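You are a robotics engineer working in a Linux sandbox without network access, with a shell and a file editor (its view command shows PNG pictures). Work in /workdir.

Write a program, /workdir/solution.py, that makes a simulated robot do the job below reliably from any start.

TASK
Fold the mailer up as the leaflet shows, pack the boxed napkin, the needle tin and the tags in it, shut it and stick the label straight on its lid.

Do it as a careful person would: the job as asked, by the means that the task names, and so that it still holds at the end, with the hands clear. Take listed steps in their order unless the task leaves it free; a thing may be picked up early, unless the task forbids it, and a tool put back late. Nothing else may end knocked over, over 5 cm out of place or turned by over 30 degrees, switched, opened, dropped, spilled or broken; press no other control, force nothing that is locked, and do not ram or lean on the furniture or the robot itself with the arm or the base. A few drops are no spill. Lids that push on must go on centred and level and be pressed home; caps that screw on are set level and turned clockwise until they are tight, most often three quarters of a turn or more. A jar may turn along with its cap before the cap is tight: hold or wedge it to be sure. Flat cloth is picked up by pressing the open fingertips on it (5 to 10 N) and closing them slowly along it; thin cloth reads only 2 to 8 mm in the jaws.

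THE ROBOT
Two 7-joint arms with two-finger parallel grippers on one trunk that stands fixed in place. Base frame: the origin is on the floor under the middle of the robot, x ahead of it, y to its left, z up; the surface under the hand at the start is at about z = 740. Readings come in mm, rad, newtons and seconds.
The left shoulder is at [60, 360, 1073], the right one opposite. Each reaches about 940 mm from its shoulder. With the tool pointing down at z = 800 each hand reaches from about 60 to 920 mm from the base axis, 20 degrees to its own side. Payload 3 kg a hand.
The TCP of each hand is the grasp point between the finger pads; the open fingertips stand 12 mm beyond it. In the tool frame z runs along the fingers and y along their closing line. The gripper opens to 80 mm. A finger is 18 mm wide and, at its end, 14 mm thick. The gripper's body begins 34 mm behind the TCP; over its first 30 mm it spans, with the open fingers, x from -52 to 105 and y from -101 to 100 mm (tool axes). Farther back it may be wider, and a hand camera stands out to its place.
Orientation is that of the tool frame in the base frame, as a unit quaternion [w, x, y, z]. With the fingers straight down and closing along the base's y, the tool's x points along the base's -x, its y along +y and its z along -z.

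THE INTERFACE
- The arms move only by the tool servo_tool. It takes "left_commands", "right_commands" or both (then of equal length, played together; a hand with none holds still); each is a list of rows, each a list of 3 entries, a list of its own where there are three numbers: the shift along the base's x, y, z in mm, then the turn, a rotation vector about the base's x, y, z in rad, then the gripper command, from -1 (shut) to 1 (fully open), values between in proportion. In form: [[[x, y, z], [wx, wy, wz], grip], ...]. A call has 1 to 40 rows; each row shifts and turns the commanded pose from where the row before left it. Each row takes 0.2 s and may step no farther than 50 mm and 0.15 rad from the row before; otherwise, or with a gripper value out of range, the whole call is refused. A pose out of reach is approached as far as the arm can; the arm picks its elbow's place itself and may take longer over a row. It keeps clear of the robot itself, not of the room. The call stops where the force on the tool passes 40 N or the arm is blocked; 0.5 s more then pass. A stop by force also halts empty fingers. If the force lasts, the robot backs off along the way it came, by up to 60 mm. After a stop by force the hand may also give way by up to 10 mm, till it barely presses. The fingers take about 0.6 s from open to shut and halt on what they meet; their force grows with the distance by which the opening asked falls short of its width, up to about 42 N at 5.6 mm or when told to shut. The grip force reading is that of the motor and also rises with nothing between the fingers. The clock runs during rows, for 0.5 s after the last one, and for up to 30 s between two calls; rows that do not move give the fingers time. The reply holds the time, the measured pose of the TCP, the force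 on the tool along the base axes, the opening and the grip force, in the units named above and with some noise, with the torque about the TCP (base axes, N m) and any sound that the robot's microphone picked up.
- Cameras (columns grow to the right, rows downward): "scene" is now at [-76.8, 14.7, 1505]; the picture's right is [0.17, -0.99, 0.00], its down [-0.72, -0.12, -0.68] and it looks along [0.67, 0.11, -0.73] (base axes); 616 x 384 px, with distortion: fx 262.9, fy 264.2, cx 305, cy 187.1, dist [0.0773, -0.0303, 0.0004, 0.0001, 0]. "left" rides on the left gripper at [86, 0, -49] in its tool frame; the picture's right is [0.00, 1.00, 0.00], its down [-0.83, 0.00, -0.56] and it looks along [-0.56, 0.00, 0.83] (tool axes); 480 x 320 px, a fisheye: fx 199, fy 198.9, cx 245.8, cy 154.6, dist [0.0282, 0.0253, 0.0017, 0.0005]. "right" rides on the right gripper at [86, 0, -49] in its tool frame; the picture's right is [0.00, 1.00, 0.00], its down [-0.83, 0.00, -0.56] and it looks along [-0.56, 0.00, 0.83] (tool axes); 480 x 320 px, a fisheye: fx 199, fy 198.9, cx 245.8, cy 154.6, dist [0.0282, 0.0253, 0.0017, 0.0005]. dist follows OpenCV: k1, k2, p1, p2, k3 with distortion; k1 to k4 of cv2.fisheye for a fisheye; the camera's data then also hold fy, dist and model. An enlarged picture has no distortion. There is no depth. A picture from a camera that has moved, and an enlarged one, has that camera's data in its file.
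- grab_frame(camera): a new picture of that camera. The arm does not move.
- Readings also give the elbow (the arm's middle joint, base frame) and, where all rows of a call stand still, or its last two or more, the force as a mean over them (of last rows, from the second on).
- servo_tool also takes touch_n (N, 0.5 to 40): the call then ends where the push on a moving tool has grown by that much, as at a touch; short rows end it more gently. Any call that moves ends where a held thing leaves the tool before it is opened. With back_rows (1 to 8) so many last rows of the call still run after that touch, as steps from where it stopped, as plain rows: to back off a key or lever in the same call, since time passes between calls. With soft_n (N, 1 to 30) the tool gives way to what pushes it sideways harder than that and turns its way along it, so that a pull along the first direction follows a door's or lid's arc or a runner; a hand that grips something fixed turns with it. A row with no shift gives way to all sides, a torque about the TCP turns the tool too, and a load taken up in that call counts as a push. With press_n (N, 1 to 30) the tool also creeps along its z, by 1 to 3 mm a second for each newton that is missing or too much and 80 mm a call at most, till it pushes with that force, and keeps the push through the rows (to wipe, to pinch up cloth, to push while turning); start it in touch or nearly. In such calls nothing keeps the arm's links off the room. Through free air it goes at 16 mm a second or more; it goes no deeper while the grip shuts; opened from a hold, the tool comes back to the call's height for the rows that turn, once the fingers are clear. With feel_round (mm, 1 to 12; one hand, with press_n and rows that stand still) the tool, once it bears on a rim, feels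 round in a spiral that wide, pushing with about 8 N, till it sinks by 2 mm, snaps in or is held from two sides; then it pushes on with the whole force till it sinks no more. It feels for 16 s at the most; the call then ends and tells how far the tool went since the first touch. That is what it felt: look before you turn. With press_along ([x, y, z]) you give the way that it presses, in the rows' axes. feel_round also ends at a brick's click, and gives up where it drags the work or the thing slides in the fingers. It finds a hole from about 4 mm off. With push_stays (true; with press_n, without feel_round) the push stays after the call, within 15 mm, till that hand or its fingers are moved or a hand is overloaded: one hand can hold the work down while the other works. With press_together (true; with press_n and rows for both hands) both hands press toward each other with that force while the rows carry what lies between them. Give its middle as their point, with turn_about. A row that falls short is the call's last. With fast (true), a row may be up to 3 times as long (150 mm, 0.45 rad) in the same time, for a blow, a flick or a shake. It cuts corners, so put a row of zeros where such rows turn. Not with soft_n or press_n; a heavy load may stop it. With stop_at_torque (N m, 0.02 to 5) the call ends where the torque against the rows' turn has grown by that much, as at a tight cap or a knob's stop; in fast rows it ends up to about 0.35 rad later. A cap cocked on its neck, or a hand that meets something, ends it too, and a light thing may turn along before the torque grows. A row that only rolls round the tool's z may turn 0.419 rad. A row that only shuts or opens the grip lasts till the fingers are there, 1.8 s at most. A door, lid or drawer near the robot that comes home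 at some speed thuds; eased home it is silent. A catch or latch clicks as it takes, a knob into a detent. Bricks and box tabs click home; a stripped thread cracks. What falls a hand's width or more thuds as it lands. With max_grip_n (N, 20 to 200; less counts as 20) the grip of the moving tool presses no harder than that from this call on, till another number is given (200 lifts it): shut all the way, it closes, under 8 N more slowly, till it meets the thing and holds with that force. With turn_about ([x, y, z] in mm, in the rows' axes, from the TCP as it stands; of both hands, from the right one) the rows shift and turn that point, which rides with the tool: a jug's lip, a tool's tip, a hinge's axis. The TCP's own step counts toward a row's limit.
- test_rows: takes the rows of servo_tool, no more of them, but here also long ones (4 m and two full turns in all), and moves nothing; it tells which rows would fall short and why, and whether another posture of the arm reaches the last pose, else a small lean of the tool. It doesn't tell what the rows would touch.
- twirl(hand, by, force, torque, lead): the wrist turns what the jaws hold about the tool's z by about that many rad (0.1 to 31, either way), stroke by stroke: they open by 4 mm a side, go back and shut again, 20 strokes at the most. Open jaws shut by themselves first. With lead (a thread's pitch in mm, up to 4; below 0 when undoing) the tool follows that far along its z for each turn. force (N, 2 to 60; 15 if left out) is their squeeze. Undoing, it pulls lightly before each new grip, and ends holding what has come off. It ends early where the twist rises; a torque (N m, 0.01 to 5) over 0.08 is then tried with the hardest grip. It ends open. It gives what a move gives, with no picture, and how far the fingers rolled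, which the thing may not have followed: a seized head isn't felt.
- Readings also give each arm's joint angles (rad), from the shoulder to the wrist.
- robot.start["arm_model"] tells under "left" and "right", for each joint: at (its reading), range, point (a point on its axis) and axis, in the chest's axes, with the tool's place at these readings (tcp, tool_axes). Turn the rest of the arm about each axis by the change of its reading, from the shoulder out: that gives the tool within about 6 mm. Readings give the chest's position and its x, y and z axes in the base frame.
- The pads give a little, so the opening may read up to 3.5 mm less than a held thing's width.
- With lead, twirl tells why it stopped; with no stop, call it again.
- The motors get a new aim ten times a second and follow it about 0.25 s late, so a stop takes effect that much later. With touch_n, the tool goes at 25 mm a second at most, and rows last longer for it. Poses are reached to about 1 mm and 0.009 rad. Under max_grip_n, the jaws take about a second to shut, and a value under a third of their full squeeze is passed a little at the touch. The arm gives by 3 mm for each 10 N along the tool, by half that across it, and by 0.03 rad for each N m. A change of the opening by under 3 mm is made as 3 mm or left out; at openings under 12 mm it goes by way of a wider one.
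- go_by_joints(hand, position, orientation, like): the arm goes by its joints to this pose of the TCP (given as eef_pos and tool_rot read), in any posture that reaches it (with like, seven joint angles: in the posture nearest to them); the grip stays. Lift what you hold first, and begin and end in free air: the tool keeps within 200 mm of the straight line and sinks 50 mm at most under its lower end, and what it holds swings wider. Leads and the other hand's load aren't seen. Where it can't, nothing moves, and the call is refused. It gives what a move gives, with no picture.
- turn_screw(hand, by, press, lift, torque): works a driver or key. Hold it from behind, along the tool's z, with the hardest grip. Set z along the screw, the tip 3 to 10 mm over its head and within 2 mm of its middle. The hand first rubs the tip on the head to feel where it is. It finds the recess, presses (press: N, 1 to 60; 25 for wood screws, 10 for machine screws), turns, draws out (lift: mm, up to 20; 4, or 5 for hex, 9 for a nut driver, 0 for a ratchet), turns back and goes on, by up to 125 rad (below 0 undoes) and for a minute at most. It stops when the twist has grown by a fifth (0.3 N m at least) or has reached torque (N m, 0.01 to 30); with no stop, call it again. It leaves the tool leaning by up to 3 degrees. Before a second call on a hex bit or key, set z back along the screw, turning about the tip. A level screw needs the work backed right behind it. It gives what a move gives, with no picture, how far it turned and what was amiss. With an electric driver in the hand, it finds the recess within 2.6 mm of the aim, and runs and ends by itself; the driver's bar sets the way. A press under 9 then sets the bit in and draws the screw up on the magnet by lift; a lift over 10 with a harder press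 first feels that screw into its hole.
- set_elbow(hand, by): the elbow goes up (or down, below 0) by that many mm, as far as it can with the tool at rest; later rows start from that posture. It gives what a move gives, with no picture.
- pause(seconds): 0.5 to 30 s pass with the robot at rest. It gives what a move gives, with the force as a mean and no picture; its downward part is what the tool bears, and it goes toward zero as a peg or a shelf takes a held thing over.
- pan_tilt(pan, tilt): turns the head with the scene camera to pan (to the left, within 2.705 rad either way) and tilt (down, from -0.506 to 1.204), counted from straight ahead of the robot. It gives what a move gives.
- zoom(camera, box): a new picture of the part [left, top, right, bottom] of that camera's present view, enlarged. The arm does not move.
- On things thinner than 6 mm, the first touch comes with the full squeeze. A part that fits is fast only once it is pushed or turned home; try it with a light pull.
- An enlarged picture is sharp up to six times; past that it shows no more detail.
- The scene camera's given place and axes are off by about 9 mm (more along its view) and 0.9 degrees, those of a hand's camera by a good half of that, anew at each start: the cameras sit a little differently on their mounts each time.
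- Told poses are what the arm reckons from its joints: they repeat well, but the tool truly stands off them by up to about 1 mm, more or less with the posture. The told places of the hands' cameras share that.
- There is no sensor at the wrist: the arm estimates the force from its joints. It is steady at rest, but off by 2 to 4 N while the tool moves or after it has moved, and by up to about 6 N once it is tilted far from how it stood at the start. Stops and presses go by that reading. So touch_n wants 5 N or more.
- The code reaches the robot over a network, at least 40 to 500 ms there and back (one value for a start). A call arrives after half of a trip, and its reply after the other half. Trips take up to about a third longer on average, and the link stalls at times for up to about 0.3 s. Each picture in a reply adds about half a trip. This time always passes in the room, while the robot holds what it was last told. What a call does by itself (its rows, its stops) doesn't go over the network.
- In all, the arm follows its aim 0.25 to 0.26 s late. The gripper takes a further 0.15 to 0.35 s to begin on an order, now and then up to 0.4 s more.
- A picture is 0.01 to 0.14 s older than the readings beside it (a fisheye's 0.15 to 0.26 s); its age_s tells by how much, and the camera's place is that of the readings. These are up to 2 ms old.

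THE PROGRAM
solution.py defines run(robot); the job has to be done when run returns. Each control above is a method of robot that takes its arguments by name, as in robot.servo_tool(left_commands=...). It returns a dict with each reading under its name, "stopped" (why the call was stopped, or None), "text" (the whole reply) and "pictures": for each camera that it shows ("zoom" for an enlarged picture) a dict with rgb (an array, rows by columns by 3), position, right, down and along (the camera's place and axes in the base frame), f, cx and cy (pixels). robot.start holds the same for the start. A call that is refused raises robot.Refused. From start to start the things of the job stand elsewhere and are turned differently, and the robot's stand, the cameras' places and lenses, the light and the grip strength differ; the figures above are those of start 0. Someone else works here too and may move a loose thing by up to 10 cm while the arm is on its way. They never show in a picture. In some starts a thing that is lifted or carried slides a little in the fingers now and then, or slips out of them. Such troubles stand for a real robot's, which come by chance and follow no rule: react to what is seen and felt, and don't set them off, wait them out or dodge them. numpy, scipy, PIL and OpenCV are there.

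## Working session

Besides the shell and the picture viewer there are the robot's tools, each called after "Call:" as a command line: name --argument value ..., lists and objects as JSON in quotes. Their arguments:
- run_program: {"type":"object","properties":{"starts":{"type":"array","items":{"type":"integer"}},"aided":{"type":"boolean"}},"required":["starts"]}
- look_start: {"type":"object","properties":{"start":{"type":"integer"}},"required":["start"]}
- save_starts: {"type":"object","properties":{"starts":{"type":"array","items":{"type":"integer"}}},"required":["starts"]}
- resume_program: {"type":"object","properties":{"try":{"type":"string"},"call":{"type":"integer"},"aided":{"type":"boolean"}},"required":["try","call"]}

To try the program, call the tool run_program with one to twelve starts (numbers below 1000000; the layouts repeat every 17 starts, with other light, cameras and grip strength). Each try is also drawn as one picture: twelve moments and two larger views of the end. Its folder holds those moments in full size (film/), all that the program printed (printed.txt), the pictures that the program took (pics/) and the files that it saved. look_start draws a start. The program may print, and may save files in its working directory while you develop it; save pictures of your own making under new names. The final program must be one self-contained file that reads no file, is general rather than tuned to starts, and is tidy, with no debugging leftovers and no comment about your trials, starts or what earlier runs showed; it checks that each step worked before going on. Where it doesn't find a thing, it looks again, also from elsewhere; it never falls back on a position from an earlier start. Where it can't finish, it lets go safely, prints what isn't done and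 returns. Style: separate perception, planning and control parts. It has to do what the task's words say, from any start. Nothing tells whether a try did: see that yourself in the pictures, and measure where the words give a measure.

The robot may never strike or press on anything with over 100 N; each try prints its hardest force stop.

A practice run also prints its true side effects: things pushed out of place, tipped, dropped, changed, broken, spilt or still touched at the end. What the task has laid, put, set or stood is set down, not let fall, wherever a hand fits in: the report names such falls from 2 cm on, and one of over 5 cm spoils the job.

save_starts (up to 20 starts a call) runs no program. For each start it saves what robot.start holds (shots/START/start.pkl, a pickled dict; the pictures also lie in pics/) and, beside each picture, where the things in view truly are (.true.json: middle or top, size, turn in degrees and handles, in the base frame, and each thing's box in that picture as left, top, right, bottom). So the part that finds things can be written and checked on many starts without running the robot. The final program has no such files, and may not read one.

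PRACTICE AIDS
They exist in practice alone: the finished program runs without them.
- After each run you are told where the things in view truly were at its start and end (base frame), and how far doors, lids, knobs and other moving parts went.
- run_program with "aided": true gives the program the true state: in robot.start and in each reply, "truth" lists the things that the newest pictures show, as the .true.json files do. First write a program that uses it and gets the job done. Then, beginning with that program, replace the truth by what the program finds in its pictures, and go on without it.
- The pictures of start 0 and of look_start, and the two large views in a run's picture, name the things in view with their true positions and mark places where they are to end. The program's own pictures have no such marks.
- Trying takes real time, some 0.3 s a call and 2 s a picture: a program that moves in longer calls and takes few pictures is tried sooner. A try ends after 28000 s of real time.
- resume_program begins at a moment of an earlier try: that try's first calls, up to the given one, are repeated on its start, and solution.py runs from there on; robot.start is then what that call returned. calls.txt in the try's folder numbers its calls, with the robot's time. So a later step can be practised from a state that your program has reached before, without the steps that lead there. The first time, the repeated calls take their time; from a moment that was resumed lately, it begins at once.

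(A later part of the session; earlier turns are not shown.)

```bash
cd /workdir && cat lib.py && cat solution.py
```

```text
import numpy as np, cv2, json, os, pickle, re
from scipy.spatial.transform import Rotation as Rot
np.set_printoptions(precision=1,suppress=True,linewidth=200)
rad=np.radians
def R_of(q): return Rot.from_quat([q[1],q[2],q[3],q[0]]).as_matrix()
def rx(d): return Rot.from_euler('x',d,degrees=True).as_matrix()
def ry(d): return Rot.from_euler('y',d,degrees=True).as_matrix()
def rz(d): return Rot.from_euler('z',d,degrees=True).as_matrix()
def project(c,P):
    d=np.asarray(P,float)-c['position']
    x,y,z=d@c['right'],d@c['down'],d@c['along']
    fy=c.get('fy',c['f'])
    if c.get('model')=='fisheye':
        r=np.hypot(x,y); th=np.arctan2(r,z); k=c['dist']
        td=th*(1+k[0]*th**2+k[1]*th**4+k[2]*th**6+k[3]*th**8); s=td/np.maximum(r,1e-9)
        a,b=x*s,y*s
    else:
        a,b=x/z,y/z
        if c.get('model')=='radial':
            k1,k2,p1,p2,k3=c['dist']; r2=a*a+b*b; m=1+k1*r2+k2*r2**2+k3*r2**3
            a,b=a*m+2*p1*a*b+p2*(r2+2*a*a), b*m+p1*(r2+2*b*b)+2*p2*a*b
    return np.stack([c['f']*a+c['cx'],fy*b+c['cy']],-1)
def I(v): return '('+','.join('%d'%round(x) for x in v)+')'
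def G(w): return w/40-1
# tool in mailer frame. spin 0: camera on the -Y side, fingers close along X.
DOWN=np.array([[0,-1,0],[-1,0,0],[0,0,-1.]])
def tool(spin=0,lx=0,ly=0):
    """lx: body leans toward +X, ly: toward +Y (deg)"""
    return rx(-ly)@ry(lx)@rz(spin)@DOWN
SHORT={'mailer front wall':'F','mailer back wall':'B','mailer lid':'Lid','mailer tuck flap':'Tuck'}
for s in ('left','right'):
    for a,b in (('outer wall','O'),('wall top','T'),('inner wall','I'),('front ear','fe'),('back ear','be'),('lid wing','W')):
        SHORT[f'mailer {s} {a}']=s[0]+b
PIV={'F':(0,-51.5),'B':(0,51.5),'Lid':(0,116.5),'Tuck':(0,216.4)}
for sg,k in ((-1,'l'),(1,'r')):
    for n,(x,y) in {'O':(88.2,0),'T':(153.4,0),'I':(160.2,0),'fe':(85,-84.7),'be':(85,84.7),'W':(76.8,165)}.items(): PIV[k+n]=(sg*x,y)
class Dev:
    def __init__(s,robot):
        s.r=robot; s.st=robot.start; s.T={}; s.cam={}
        s.cmd={}; s.grip={}
        s.note(s.st)
        for h in ('left','right'):
            s.cmd[h]=s.meas(h); w=s.st[h+'_grip_width']; s.grip[h]=1.0 if w>78 else (-1.0 if w<5 else G(w))
        s.o=np.zeros(3); s.A=np.eye(3); s.n=0; s.strict=True; s.stage=None
        if s.st['time']>0 and os.path.exists(s.key()): s.cmd,s.grip,s.o,s.A,s.T,s.stage=pickle.load(open(s.key(),'rb'))
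    def key(s): return '/workdir/state/%.0f_%.0f_%.0f.pkl'%(s.st['time'],*[np.sum(s.st[h+'_eef_pos'])/3 for h in ('left','right')])
    def mark(s,name):
        s.pause(0.5); s.stage=name; pickle.dump((s.cmd,s.grip,s.o,s.A,s.T,name),open(s.key(),'wb')); print('== mark',name,'t=%.1f'%s.st['time'],s.angles())
    def note(s,r):
        if 'left_eef_pos' in r: s.st=r
        for k,v in r.get('pictures',{}).items(): s.cam[k]=v
        s.fresh=[]
        for t in r.get('truth') or []: s.T[t['name']]=t; s.fresh.append(t['name'])
        return r
    def frame(s,c=None,yaw=None):
        if c is None:
            m=s.T['mailer']; c=m['centre']; yaw=m['yaw']
            src=[(0,0)];dst=[c[:2]]
            for n in s.fresh:
                k=SHORT.get(n)
                if k in PIV and (k in ('F','B','lO','rO') or all(abs(s.T[x].get('now',0))<1 for x in s.fresh)): src.append(PIV[k]); dst.append(s.T[n]['pivot'][:2])
            if len(src)>3:
                a=np.array(src,float)@[1,1j]; b=np.array(dst,float)@[1,1j]; q=np.sum(np.conj(a-a.mean())*(b-b.mean()))+np.exp(1j*rad(yaw))*3000; q/=abs(q)
                o=b.mean()-q*a.mean(); c=[o.real,o.imag]; yaw=np.degrees(np.angle(q))
            s.fr=(np.array(c),round(yaw,2))
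        s.o=np.array([c[0],c[1],740.]); s.A=rz(yaw)
    def meas(s,h): return np.array(s.st[h+'_eef_pos'],float),R_of(s.st[h+'_tool_rot'])
    def W(s,p,R,off=(0,0,12)):
        """world TCP pose which puts the tool point off at p (mailer frame)"""
        Rw=s.A@R; return s.o+s.A@np.asarray(p,float)-Rw@np.asarray(off,float),Rw
    def tip(s,h,off=(0,0,12)):
        p,R=s.meas(h); return s.A.T@(p+R@np.asarray(off,float)-s.o)
    def F(s,h): return s.A.T@np.array(s.st[h+'_ft_force'])
    def path(s,wps,step,ang):
        """absolute poses for each row, hands in step"""
        cur={h:s.cmd[h]+(s.grip[h],) for h in wps}; out={h:[] for h in wps}
        for i in range(max(len(v) for v in wps.values())):
            seg={}
            for h,v in wps.items():
                p,R,g=cur[h]; w=v[min(i,len(v)-1)]; g1=w[2] if len(w)>2 and w[2] is not None else g
                seg[h]=(w[0]-p,Rot.from_matrix(w[1]@R.T).as_rotvec(),g1-g)
            n=max(int(max(np.linalg.norm(d)/step,np.linalg.norm(v)/ang)-1e-6)+1 for d,v,_ in seg.values())
            for h,(d,v,dg) in seg.items():
                p,R,g=cur[h]; out[h]+=[(p+d*k/n,Rot.from_rotvec(v*k/n).as_matrix()@R,g+dg*k/n) for k in range(1,n+1)]; cur[h]=out[h][-1]
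        return out
    def play(s,P,**kw):
        rows={}
        for h,v in P.items():
            p,R=s.cmd[h]; rows[h+'_commands']=L=[]
            for p1,R1,g in v: L.append([list(p1-p),list(Rot.from_matrix(R1@R.T).as_rotvec()),float(np.clip(g,-1,1))]); p,R=p1,R1
            s.cmd[h]=(p,R); s.grip[h]=v[-1][2]
        r=s.note(s.r.servo_tool(**rows,**kw)); s.n+=1
        extra=[l.replace('out of reach, approached as far as the arm can','OOR').replace('(the readings are from after the stop); the commanded pose is now the measured one','')[:200] for l in r['text'].split('\n') if not l.startswith(('time','left_','right_','chest','head pan','left joints allow','right joints allow','stops so far'))]
        if extra: print('    !',extra)
        if not r['stopped'] and not kw:
            with open('/workdir/state/log.jsonl','a') as f: f.write(json.dumps({h:[np.asarray(x).tolist() for x in (s.cmd[h][0],s.cmd[h][1],*s.meas(h),r[h+'_ft_force'],r[h+'_wrist_torque'],r[h+'_joint angles'])] for h in ('left','right')})+'\n')
        return r
    def go(s,left=None,right=None,step=40,ang=0.14,say=None,tries=2,**kw):
        P=s.path({h:w if isinstance(w,list) else [w] for h,w in (('left',left),('right',right)) if w is not None},step,ang)
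        N=len(next(iter(P.values()))); i=0
        while i<N:
            before={h:s.cmd[h]+(s.grip[h],) for h in s.cmd}
            r=s.play({h:v[i:i+40] for h,v in P.items()},**kw)
            if 'press_n' in kw or 'out of reach' in r['text']:
                for h in P: s.cmd[h]=s.meas(h)
            if not r['stopped']: i+=40; continue
            for h in s.cmd: s.cmd[h]=s.meas(h)
            m=re.search(r'stopped in row (\d+)',r['text'])
            if 'touch_n' in kw or not tries or not m or 'force' not in r['text']: break
            tries-=1; i=max(i,i+int(m[1])-2)
            for h in P: s.grip[h]=P[h][i][2]
            for h in sorted(s.cmd,key=lambda h:h in P):
                w=P[h][i] if h in P else before[h]
                if np.linalg.norm(w[0]-s.cmd[h][0])<25: s.play({k:v[:40] for k,v in s.path({h:[w]},1.2,ang).items()})
            if s.st['stopped']:
                for h in s.cmd: s.cmd[h]=s.meas(h)
                break
        if say is not None: s.show(say,list(P))
        if s.strict and max(np.linalg.norm(s.meas(h)[0]-s.cmd[h][0]) for h in P)>16: s.show('BLOCKED'); s.snap(); raise SystemExit
        if s.strict and ((s.st['stopped'] and 'touch_n' not in kw) or 'out of reach' in r['text']):
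            s.show('ABORT'); s.snap(); raise SystemExit
        return r
    def jgo(s,h,ps,say=None):
        p,R=ps[:2]; m=1 if h=='left' else -1
        q1=-m*np.arctan2(p[1]-m*360,p[0]-60); psi=np.arctan2(-R[1,0],-R[0,0]); q7=q1+m*psi
        q7=(q7+0.785+np.pi)%(2*np.pi)-np.pi-0.785
        x,y,z,w=Rot.from_matrix(R).as_quat()
        r=s.note(s.r.go_by_joints(hand=h,position=[float(v) for v in p],orientation=[w,x,y,z],like=[q1,0.3,0,2.1,0,0.9,q7]))
        s.cmd[h]=(np.array(p),R)
        if say or r['stopped']: print('  jgo',h,'t=%.0f'%r['time'],np.round(r[h+'_joint angles'],2).tolist(),I(s.meas(h)[0]-p),r['stopped'])
    def show(s,say='',hands=('left','right')):
        t=f"{say:8s} t={s.st['time']:.0f}"
        for h in hands: t+=f" | {h[0]} lag{I(s.A.T@(s.meas(h)[0]-s.cmd[h][0]))} F{I(s.F(h))} w{s.st[h+'_grip_width']:.0f}"
        print(t,'|',s.angles())
    def angles(s):
        t=' '.join(f"{SHORT[n]}={s.T[n]['now']:.0f}" for n in sorted(s.fresh,key=lambda n:SHORT.get(n,'')) if n in SHORT and abs(s.T[n]['now'])>1.4)
        if 'mailer' in s.fresh:
            m=s.T['mailer']; t+=f" M{I(s.A.T@(np.array(m['centre'])-s.o))} y{m['yaw']:.0f} t{m['tilt']}"
        return t
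    def snap(s,say='',at=(0,0,30),r=170,cam='scene'):
        if cam not in s.cam or cam!='scene': s.note(s.r.grab_frame(camera=cam))
        c=s.cam[cam]; P=s.o+s.A@np.asarray(at,float); u=project(c,P); k=c['f']*r/np.linalg.norm(P-c['position'])
        H,W=c['rgb'].shape[:2]; kx=k*(1.6 if cam=='scene' else 1)
        box=[int(max(0,u[0]-kx)),int(max(0,u[1]-k)),int(min(W,u[0]+kx)),int(min(H,u[1]+k))]
        s.note(s.r.zoom(camera=cam,box=box)); print(f'  snap {say}:',s.angles())
    def look(s,cam,say=''):
        s.note(s.r.grab_frame(camera=cam)); print(f'  look {say}:',s.angles())
    def pause(s,t,say=None):
        s.note(s.r.pause(seconds=t))
        if say is not None: s.show(say)
import sys; sys.path.insert(0,'/workdir')
from ops import *
def run(robot):
    run_stages(robot,[('handle',lambda d:inner(d,-1)),('poseA',lambda d:move(d,500,210,-90)),('rinner',lambda d:inner(d,1)),('wings',wings),
      ('poseB',lambda d:move(d,500,220,-35)),('tuck',tuck),('front',front),('back',back),('ears_r',ears_r)])
```

```bash
cd /workdir && cat ops.py && ls runs | tail -5 && cat model.py
```

```text
from lib import *
sin=lambda a:np.sin(rad(a)); cos=lambda a:np.cos(rad(a))
def up(ps,h): return (ps[0]+[0,0,h],)+tuple(ps[1:])
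def sh(d,ps,v): return (ps[0]+d.A@np.asarray(v,float),)+tuple(ps[1:])
def lift(d,h,dz,g=None): p,R=d.cmd[h]; return (p+[0,0,dz],R,g)
def hold_pose(d,p,spin,lx=0,ly=0,w=40):
    """fingertips' lowest edge at p"""
    R=tool(spin,lx,ly); return d.W(p,R,(8.7*np.sign(-R[2,0]) if abs(R[2,0])>0.02 else 0,0,12))+(G(w),)
class Flap:
    """c: crease point, out: azimuth of the flap's outward direction"""
    def __init__(s,d,c,out,L,w,spin=0): s.d=d; s.c=np.array([*c,0.]); s.Q=rz(out+90); s.L=L; s.w=w; s.spin=spin
    def pose(s,y,z,lean,edge=1):
        R=tool(s.spin,0,-lean); return s.d.W(s.c+s.Q@[0,y,z],s.Q@R,(-8.7*edge*cos(s.spin),0,12))+(G(s.w),)
    def edge(s,a,push=0,deep=0,dz=0): return s.pose(-s.L*cos(a)-1.5*sin(a)+push,1.5-1.5*cos(a)+s.L*sin(a)-deep+dz,-1.5)
    def face(s,a,r,lean,dz=0):
        n=1.5+8.7*abs(sin(a+lean)); return s.pose(-r*cos(a)-n*sin(a),1.5+r*sin(a)-n*cos(a)+dz,lean,0)
    def ring(s,a,dr): return s.pose(-(s.L+dr)*cos(a),(s.L+dr)*sin(a),-1.5)
    def shank(s,a,deep,lean,push):
        y=-s.L*cos(a)-1.5*sin(a)+push; z=1.5-1.5*cos(a)+s.L*sin(a)
        return s.pose(y+deep*sin(lean),max(z-deep*cos(lean),1+17.4*sin(lean)),lean)
    def raise_(s,h,N=12,lean=0):
        d=s.d; low=lambda:d.tip(h,(-8.7,0,12))[2]; out=s.Q@[0,-1,0]
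        d.go(**{h:s.edge(0,-9,0,-2)},step=1.5); z0=low()
        d.go(**{h:[s.edge(0,-9,0,z0+1.5),s.edge(0,-3.5,0,z0+1)]},step=1.5); z1=low(); z=z0+1+(z0+0.7-z1); f0=d.F(h)@out
        d.go(**{h:s.edge(0,4,0,z)},step=1); f1=d.F(h)@out; push=4+np.clip((N-f1)/2.4,-1,5)
        print(f'  z0 {z0:.1f} z1 {z1:.1f} z2 {low():.1f} f0 {f0:.0f} f1 {f1:.0f} push {push:.1f}')
        for top in (28,50):
            d.go(**{h:s.edge(0,push,0,z)},step=1,say='push' if top<50 else None)
            d.go(**{h:[s.edge(a,push*min(1,1.3-a/60),0,z) for a in np.linspace(0,top,top//4)[1:]]},step=8,say=str(top))
            d.go(**{h:[s.ring(a,8) for a in np.linspace(top,6,4)]},step=15)
            if top<50: d.go(**{h:[s.edge(0,-8,0,z),s.edge(0,-3.5,0,z)]},step=2)
        d.go(**{h:[s.shank(20,18,lean,-6)]+[s.shank(a,18,lean,0.5) for a in range(20,77,5)]},step=8,say='75')
    def over(s,h,end,r,lean,start=80,lean0=0):
        s.d.go(**{h:[s.face(a,np.interp(a,[80,130],[s.L-18,r]),np.interp(a,[80,125],[lean0,lean])) for a in np.linspace(start,end,int((end-start)/7)+2)]},step=8,say=f'{end}')
def run_stages(robot,stages,stop=None):
    d=Dev(robot); names=[n for n,_ in stages]
    if d.stage is None: d.frame()
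    try:
        for n,f in stages[names.index(d.stage)+1 if d.stage else 0:]:
            f(d); d.mark(n)
            if n==stop: break
        d.snap()
    except SystemExit: pass
HAND={-1:'left',1:'right'}
def inner(d,sg):
    """fold the inner wall of side sg; the other hand holds the base"""
    d.frame(); h,o=HAND[sg],HAND[-sg]
    H=hold_pose(d,[55,0,3],90,25,0,50) if sg<0 else hold_pose(d,[-15,0,3],-90,-8,0,50); f=Flap(d,(sg*158,0),90-90*sg,65.5,44)
    d.jgo(h,f.edge(0,-9,0,130),1); d.jgo(o,up(H,130),1)
    d.go(**{o:up(H,12),h:f.edge(0,-9,0,12)})
    d.go(**{o:[up(H,0),sh(d,H,(0,-2,-8))],h:f.edge(0,-9,0,3)},step=1.5,say='down')
    f.raise_(h); ln=20 if sg>0 else 0; f.over(h,170,42,ln); d.pause(5)
    d.go(**{h:[f.face(a,45,ln) for a in (150,130,110,90,75)]+[up(f.face(70,45,ln),80)]},step=12,say='back')
    d.go(**{o:[lift(d,o,15),lift(d,o,140)]},step=15,say='free')
def grab(d,sg):
    d.frame(); h=HAND[sg]; P=lambda z,w:d.W([sg*159.5,0,z],tool(0))+(G(w),)
    d.go(**{h:[P(110,50),P(36,50)]}); d.go(**{h:[P(36,0)]*4},say='pinch')
    if d.st[h+'_grip_width']<0.8: raise SystemExit
def carry(d,h,x,y,yaw):
    p,R=d.cmd[h]; p=d.A.T@(p-d.o); R=d.A.T@R; o=d.o[:2].copy(); y0=np.degrees(np.arctan2(d.A[1,0],d.A[0,0])); wp=[]
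    for t in np.linspace(0,1,8)[1:]:
        d.frame(o+(np.array([x,y])-o)*t,y0+(yaw-y0)*t); wp.append(d.W(p,R,(0,0,0)))
    d.go(**{h:wp},step=15,ang=0.06,say='carried')
    d.go(**{h:[lift(d,h,0,G(50))]*2+[lift(d,h,130)]},say='let go')
def move(d,x,y,yaw):
    d.go(right=(np.array([450,-50,950.]),d.cmd['right'][1]))
    d.frame(); d.jgo('left',d.W([-159.5,0,150],tool(0))); grab(d,-1); carry(d,'left',x,y,yaw)
def wings(d):
    d.frame(); H=hold_pose(d,[-45,175,3],-90,-25,0,40); f=Flap(d,(77,175),0,56,2)
    d.go(left=[up(H,130),up(H,12)],right=[f.edge(0,-9,0,130),f.edge(0,-9,0,12)])
    d.go(left=[up(H,0),sh(d,H,(0,-3,-7))],right=f.edge(0,-9,0,3),step=1.5,say='down')
    f.raise_('right'); f.over('right',170,38,25); d.go(right=f.face(175,38,25,-8),step=2,say='press')
    f=Flap(d,(-77,175),180,56,2)
    d.go(left=[lift(d,'left',15),f.edge(0,-8,0,60),f.edge(0,-9,0,12)]); d.go(left=f.edge(0,-9,0,3),step=1.5,say='down')
    f.raise_('left'); f.over('left',170,38,25); d.pause(12,'held')
    g=Flap(d,(77,175),0,56,2)
    d.go(left=[f.face(a,40,25) for a in (150,130,110,90,75)],right=[g.face(a,40,25) for a in (150,130,110,90,75)],step=10)
    d.go(left=lift(d,'left',90),right=lift(d,'right',90),say='free')
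def tuck(d):
    d.frame(); H=hold_pose(d,[0,138,3],0,0,-25,50); f=Flap(d,(0,216.4),90,59.6,44)
    d.jgo('left',f.edge(0,-9,0,130)); d.jgo('right',up(H,130))
    d.go(right=up(H,12),left=f.edge(0,-9,0,12))
    d.go(right=[up(H,0),sh(d,H,(0,-3,-11))],left=f.edge(0,-9,0,3),step=1.5,say='down')
    f.raise_('left',12,22); f.over('left',122,40,25,80,20); d.pause(8)
    d.go(left=[f.face(a,42,25) for a in (100,80,60)]+[up(f.face(50,45,25),80)],step=10,say='back')
    d.go(right=[lift(d,'right',15),lift(d,'right',140)],step=15,say='free')
def front(d):
    d.frame(); H=hold_pose(d,[0,38,3],-180,0,25,50); f=Flap(d,(0,-51.5),-90,65,44)
    d.jgo('right',f.edge(0,-9,0,130)); d.jgo('left',up(H,130))
    d.go(left=up(H,12),right=f.edge(0,-9,0,12))
    d.go(left=[up(H,0),sh(d,H,(-2,-3,-8))],right=f.edge(0,-9,0,3),step=1.5,say='down')
    f.raise_('right',13,22); f.over('right',150,46,28,80,22); d.go(right=sh(d,f.face(154,46,28,-6),(0,-4,0)),step=2,say='press')
    d.go(left=[lift(d,'left',15),lift(d,'left',110)],say='alone')
def zpose(d,B,L,s=50,h=25,X=-77,w=0):
    c=np.array([X,51.5+65*cos(B),1.5+65*sin(B)]); Q=rx(B+L)
    return d.W(c+Q@[0,s,h],Q@tool(-180),(0,0,0))+(G(w),)
def back(d):
    d.frame(); Z=lambda B,L,**k:zpose(d,B,L,**k)
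    d.jgo('left',Z(0,0,h=110,X=-72,w=50)); d.go(left=[Z(0,0,h=110,X=-72,w=50),Z(0,0,h=32,X=-72,w=50)],step=20)
    d.go(left=Z(0,0,h=22,X=-74,w=50),step=1,say='seat')
    d.go(left=[Z(0,0,h=22,X=-74)]*4,say='pinch')
    Z=lambda B,L:zpose(d,B,L,h=22)
    path=lambda *P:[Z(*(np.array(a)+(np.array(b)-a)*t)) for a,b in zip(P,P[1:]) for t in np.linspace(0,1,7)[1:]]
    d.go(left=path((0,0),(22,0),(35,-45),(65,-72)),step=4,ang=0.05,say='65'); d.go(left=path((65,-72),(34,-42)),step=6,say='relax')
    f=Flap(d,(0,-51.5),-90,65,44); g=Flap(d,(-25,-51.5),-90,65,44)
    d.go(right=[f.face(a,46,28) for a in (150,130,110,90,75)],step=6,say='F free')
    d.go(right=[g.pose(-14,12,30),g.pose(-2.5,12,30)],step=3,say='stop')
    for a,b in (((34,-42),(95,-98)),((95,-98),(130,-122)),((130,-122),(160,-145))): d.go(left=path(a,b),step=4,ang=0.05,say=str(b))
    d.pause(12,'held')
    d.go(left=path((160,-145),(130,-122),(94,-88)),step=6,ang=0.05,say='back'); p,R=d.cmd['left']
    d.go(left=[(p,R,G(40))]*2+[(p-R[:,2]*70,R)],step=15,say='free')
    d.go(right=[g.pose(-20,12,30),g.pose(-40,130,30)])

def slide(d,h,x,y,yaw):
    p,R=d.cmd[h]; p=d.A.T@(p-d.o); R=d.A.T@R; o=d.o[:2].copy(); y0=np.degrees(np.arctan2(d.A[1,0],d.A[0,0])); wp=[]
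    for t in np.linspace(0,1,8)[1:]:
        d.frame(o+(np.array([x,y])-o)*t,y0+(yaw-y0)*t); wp.append(d.W(p,R,(0,0,0)))
    d.go(**{h:wp},step=15,ang=0.06,say='carried')
def ear(d,sx,sy,z=29,r=32):
    h=HAND[sx]; c=np.array([sx*85,sy*51.5,z]); u=lambda e:np.array([sx*cos(e),-sy*sin(e),0]); n=lambda e:np.array([sx*sin(e),sy*cos(e),0])
    P=lambda e,off,w,dz=0:d.W(c+r*u(e)+off*n(e)+[0,0,dz],tool(sx*sy*(90-e)))+(G(w),)
    def Q(e,w=36):
        k=np.interp(e,[90,130,172],[r-8.7,r-4,r-2]); p=c+k*u(e)+1.5*n(e)
        return d.W(p+[-sx*w/2,-sy*8.7,0]+[0,sy*min(0,0),0],tool(0))+(G(w),)
    d.jgo(h,P(0,12,66,80),1); d.go(**{h:[P(0,12,66,75),P(0,12,66)]},step=20)
    d.go(**{h:[P(0,o,w) for o,w in ((12,50),(12,36),(11,26),(9,20),(6,14),(3,8),(0,0),(0,0),(0,0))]},say='pinch')
    d.go(**{h:[P(e,0,0) for e in range(10,91,10)]},ang=0.1,say='90')
    d.go(**{h:[Q(90,w) for w in (10,20,30,36,36)]+[Q(e) for e in range(98,180,8)]+[sh(d,Q(176),(0,sy*7,0))]},step=4,say='176'); d.pause(8)
    d.go(**{h:[Q(e) for e in (170,150,130,110,90)]+[up(Q(90),80)]},step=10,say='free')
def hold_inner(d,sg):
    d.frame(); d.jgo(HAND[sg],d.W([sg*159.5,0,150],tool(0))); grab(d,sg)
def lean_inner(d,sg,a):
    d.go(**{HAND[sg]:[up(d.W(np.array([sg*159.5,0,1.5])+34.5*np.array([sg*sin(k),0,cos(k)]),tool(0,sg*k,0)),-4*k/a) for k in (a/2,a)]},ang=0.07,step=3)
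def ears_r(d):
    d.go(right=(np.array([450,-50,950.]),d.cmd['right'][1]))
    hold_inner(d,-1); slide(d,'left',500,215,-65); lean_inner(d,-1,15); d.frame()
    ear(d,1,-1); ear(d,1,1)
050_start13
051_start13
052_start13
053_start13
054_start13
"""offline model: arms (IK + spheres), hands (point clouds), card panels"""
import numpy as np, cv2
from lib import *
DH=[(0,333,0),(0,0,-90),(0,316,90),(82.5,0,90),(-82.5,384,-90),(0,0,90),(88,0,90)]
LO=np.array([-2.862,-1.728,-2.862,-3.037,-2.862,0.017,-2.862]); HI=np.array([2.862,1.728,2.862,-0.105,2.862,3.717,2.862])
J7={'left':-np.pi/4,'right':np.pi/4}
BASE={'left':np.array([60,360,740.]),'right':np.array([60,-360,740.])}
def std(q,h='left'):
    m=-1 if h=='left' else 1
    return np.array([m*q[0],q[1],m*q[2],-q[3],m*q[4],np.pi-q[5],m*q[6]+J7[h]])
RX=[rx(a) for _,_,a in DH]; TOOL={'left':rz(225),'right':rz(135)}
def Rz(t): c,s=np.cos(t),np.sin(t); return np.array([[c,-s,0],[s,c,0],[0,0,1.]])
def fk(h,q):
    p=BASE[h].copy(); R=np.eye(3); out=[]
    for (a,d,_),X,t in zip(DH,RX,q):
        p=p+R[:,0]*a; R=R@X@Rz(t); p=p+R[:,2]*d; out.append((p,R))
    return out,(p+R[:,2]*207,R@TOOL[h])
HOME={'left':std([0.007,-0.014,-0.003,2.222,0,0.934,0.005]),'right':std([0.209,-0.012,0.075,2.042,0.003,1.114,0.284],'right')}
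def ik(h,q,p,R,n=12):
    q=q.copy()
    for it in range(n):
        L,(tp,tR)=fk(h,q); e=np.r_[(p-tp)/300,Rot.from_matrix(R@tR.T).as_rotvec()]
        if np.abs(e).max()<5e-4: break
        J=np.array([np.r_[np.cross(Rj[:,2],tp-pj)/300,Rj[:,2]] for pj,Rj in L]).T; w=np.ones(7)
        for _ in range(3):
            Jw=J*w; dq=w*(Jw.T@np.linalg.solve(Jw@Jw.T+2e-3*np.eye(6),e)); bad=((q+dq>HI)|(q+dq<LO))&(w>0)
            if not bad.any(): break
            w[bad]=0
        q=np.clip(q+dq*min(1,0.3/np.abs(dq).max()),LO,HI)
    return q,np.linalg.norm(e[:3])*300+np.linalg.norm(e[3:])*100
def travel(h,q,wps):
    p,R=fk(h,q)[1]; worst=0; qs=[]
    for w in wps:
        v=Rot.from_matrix(w[1]@R.T).as_rotvec(); n=int(max(np.linalg.norm(w[0]-p)/50,np.linalg.norm(v)/0.2))+1
        for k in range(1,n+1):
            q,e=ik(h,q,p+(w[0]-p)*k/n,Rot.from_rotvec(v*k/n).as_matrix()@R); worst=max(worst,e)
        p,R=w[0],w[1]; qs.append(q)
    return q,worst
SPH={0:[(0,-80,0,58),(0,-30,0,58),(0,0,-120,58),(0,0,-170,58)],1:[(0,0,30,58),(0,0,80,58),(0,-120,0,58),(0,-170,0,58)],2:[(0,0,-60,50),(0,0,-100,58),(80,60,0,55),(80,20,0,55)],
 3:[(0,0,20,55),(0,0,60,55),(-80,95,0,58),(-80,60,0,55)],4:[(0,55,0,50),(0,80,0,48),(0,0,-220,58),(0,45,-180,45),(0,65,-130,40),(0,75,-90,42),(0,80,-50,44)],
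 5:[(0,0,0,50),(45,0,0,50),(88,35,0,46),(88,-10,0,46)],6:[(0,0,70,45),(20,40,80,25),(40,20,80,25),(40,60,85,20),(60,40,85,20)]}
def spheres(h,q):
    L,_=fk(h,q); return np.array([np.r_[L[i][0]+L[i][1]@np.array(s[:3],float),s[3]] for i in SPH for s in SPH[i]])
def hand_boxes(w):
    w=w/2; B={}
    for s,k in ((1,'+'),(-1,'-')):
        B['tip'+k]=(-8.7,8.7,*sorted((s*w,s*(w+14))),-6,12); B['fin'+k]=(-10,10,*sorted((s*(w+6),s*(w+20))),-15,-6); B['root'+k]=(-10.5,10.5,*sorted((s*(w+8),s*(w+25))),-34,-15)
    B['body']=(-23,23,-101,101,-50,-34); B['body2']=(-30,30,-101,101,-105,-50); B['bbox']=(-54,-28,-20,20,-84,-47); B['cam']=(77,110,-15,15,-85,-49); B['rod']=(30,80,-5,5,-100,-70); B['wrist']=(-40,40,-40,40,-220,-105)
    return B
def cloud(b,h=7):
    g=[np.linspace(b[2*i],b[2*i+1],max(2,int((b[2*i+1]-b[2*i])/h)+2)) for i in range(3)]
    P=np.stack(np.meshgrid(*g,indexing='ij'),-1); m=np.ones(P.shape[:3],bool); m[1:-1,1:-1,1:-1]=False
    return P[m]
def sd_box(b,P):
    b=np.array(b,float); q=np.abs(P-(b[0::2]+b[1::2])/2)-(b[1::2]-b[0::2])/2
    return np.linalg.norm(np.maximum(q,0),axis=-1)+np.minimum(q.max(-1),0)
_C={}
def hand_cloud(w):
    w=round(w)
    if w not in _C: _C[w]={k:cloud(b,4 if k[:3] in('tip','fin') else 9) for k,b in hand_boxes(w).items()}
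    return _C[w]
def panels(A):
    """A: crease angles by short name -> {name:(origin,R,polygon)} in the mailer frame"""
    g=lambda k:A.get(k,0); out={}
    def add(n,par,piv,ax,poly):
        o,R,_=out[par]; Q=Rot.from_rotvec(np.array(ax,float)*rad(g(n))).as_matrix(); pv=np.array([*piv,0.])
        out[n]=(o+R@(pv-Q@pv),R@Q,np.array(poly,float))
    out['base']=(np.array([0,0,1.5]),np.eye(3),np.array([(-88,-51.5),(88,-51.5),(88,51.5),(-88,51.5)]))
    add('F','base',(0,-51.5),(-1,0,0),[(-85,-116.5),(85,-116.5),(85,-51.5),(-85,-51.5)])
    add('B','base',(0,51.5),(1,0,0),[(-85,116.5),(85,116.5),(85,51.5),(-85,51.5)])
    add('Lid','B',(0,116.5),(1,0,0),[(-77,116.5),(77,116.5),(77,216.4),(-77,216.4)])
    add('Tuck','Lid',(0,216.4),(1,0,0),[(-73,216.4),(73,216.4),(73,256),(67,270),(53,276),(-53,276),(-67,270),(-73,256)])
    for s,k in ((-1,'l'),(1,'r')):
        ax=(0,-s,0); m=lambda P,t=1:[(s*x,t*y) for x,y in P]; ear=[(85,54),(132,54),(132,98),(108,113.5),(85,113.5)]
        add(k+'fe','F',(s*85,0),ax,m(ear,-1)); add(k+'be','B',(s*85,0),ax,m(ear))
        add(k+'W','Lid',(s*77,0),ax,m([(77,119),(110,135),(133,160),(133,190),(77,210)]))
        add(k+'O','base',(s*88.2,0),ax,m([(88.2,-52),(153.5,-52),(153.5,52),(88.2,52)]))
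        add(k+'T',k+'O',(s*153.5,0),ax,m([(153.5,-50),(160.3,-50),(160.3,50),(153.5,50)]))
        add(k+'I',k+'T',(s*160.3,0),ax,m([(160.3,-48),(223.5,-45),(223.5,45),(160.3,48)]))
    return out
def sd_panel(pan,P):
    o,R,poly=pan; q=(P-o)@R; a=poly; b=np.roll(poly,-1,0); e=b-a; n=np.stack([e[:,1],-e[:,0]],1); n/=np.linalg.norm(n,axis=1)[:,None]
    n*=np.sign(((a-poly.mean(0))*n).sum(1))[:,None]
    d2=(q[:,None,:2]*n-a*n).sum(-1).max(1); dz=np.abs(q[:,2])-1.5
    return np.hypot(np.maximum(d2,0),np.maximum(dz,0))+np.minimum(np.maximum(d2,dz),0)
def M(p,R,off=(0,0,12)): return np.asarray(p,float)-R@np.asarray(off,float),R
def near(pose,w,A,lim=8,skip=()):
    """hand parts near the card/table (mailer frame pose)"""
    p,R=pose[:2]; res={}; PN=panels(A)
    for k,C in hand_cloud(w).items():
        P=C@R.T+p; k=k.rstrip('2')
        for n,dv in [('table',P[:,2].min())]+[(n,sd_panel(pn,P).min()) for n,pn in PN.items()]:
            if dv<lim and n not in skip: res[k+'/'+n]=min(res.get(k+'/'+n,99),dv)
    return ' '.join(f'{k}:{v:.0f}' for k,v in res.items())
def hands_gap(a,wa,b,wb):
    best=(999,'')
    for k,C in hand_cloud(wa).items():
        P=(C@a[1].T+a[0]-b[0])@b[1]
        for n,bx in hand_boxes(wb).items(): best=min(best,(sd_box(bx,P).min(),k+'/'+n))
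    return best
def arms_gap(ql,qr):
    S={'left':spheres('left',ql),'right':spheres('right',qr)}; a,b=S['left'],S['right']
    g=(np.linalg.norm(a[:,None,:3]-b[None,:,:3],axis=-1)-a[:,None,3]-b[None,:,3]).min()
    for h,q,o in (('left',ql,'right'),('right',qr,'left')):
        p,R=fk(h,q)[1]; P=(S[o][:,:3]-p)@R
        for n,bx in hand_boxes(0).items():
            if n in('body2','cam','bbox'): g=min(g,(sd_box(bx,P)-S[o][:,3]).min())
    return g
class Place:
    def __init__(s,x,y,yaw): s.o=np.array([x,y,740.]); s.A=rz(yaw); s.q={h:HOME[h].copy() for h in HOME}; s.pose={}; s.w={}
    def w_(s,ps): return s.o+s.A@ps[0],s.A@ps[1]
    def go(s,h,*poses,w=None):
        s.q[h],e=travel(h,s.q[h],[s.w_(p) for p in poses]); s.pose[h]=poses[-1]
        if w is not None: s.w[h]=w
        s.w.setdefault(h,0); s.e=e; return e
    def lim(s,h): m=np.minimum(s.q[h]-LO,HI-s.q[h]); return f'j{m.argmin()+1}:{m.min():.2f}'
    def rep(s,say,h,A=None,**kw):
        t=f'{say:16s} {h[0]} err{s.e:.0f} {s.lim(h)} arms{arms_gap(s.q["left"],s.q["right"]):.0f}'
        if len(s.pose)==2: g=hands_gap(s.pose['left'],s.w['left'],s.pose['right'],s.w['right']); t+=f' hands{g[0]:.0f}({g[1]})'
        if A is not None: t+=' | '+near(s.pose[h],s.w[h],A,**kw)
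        print(t)
```

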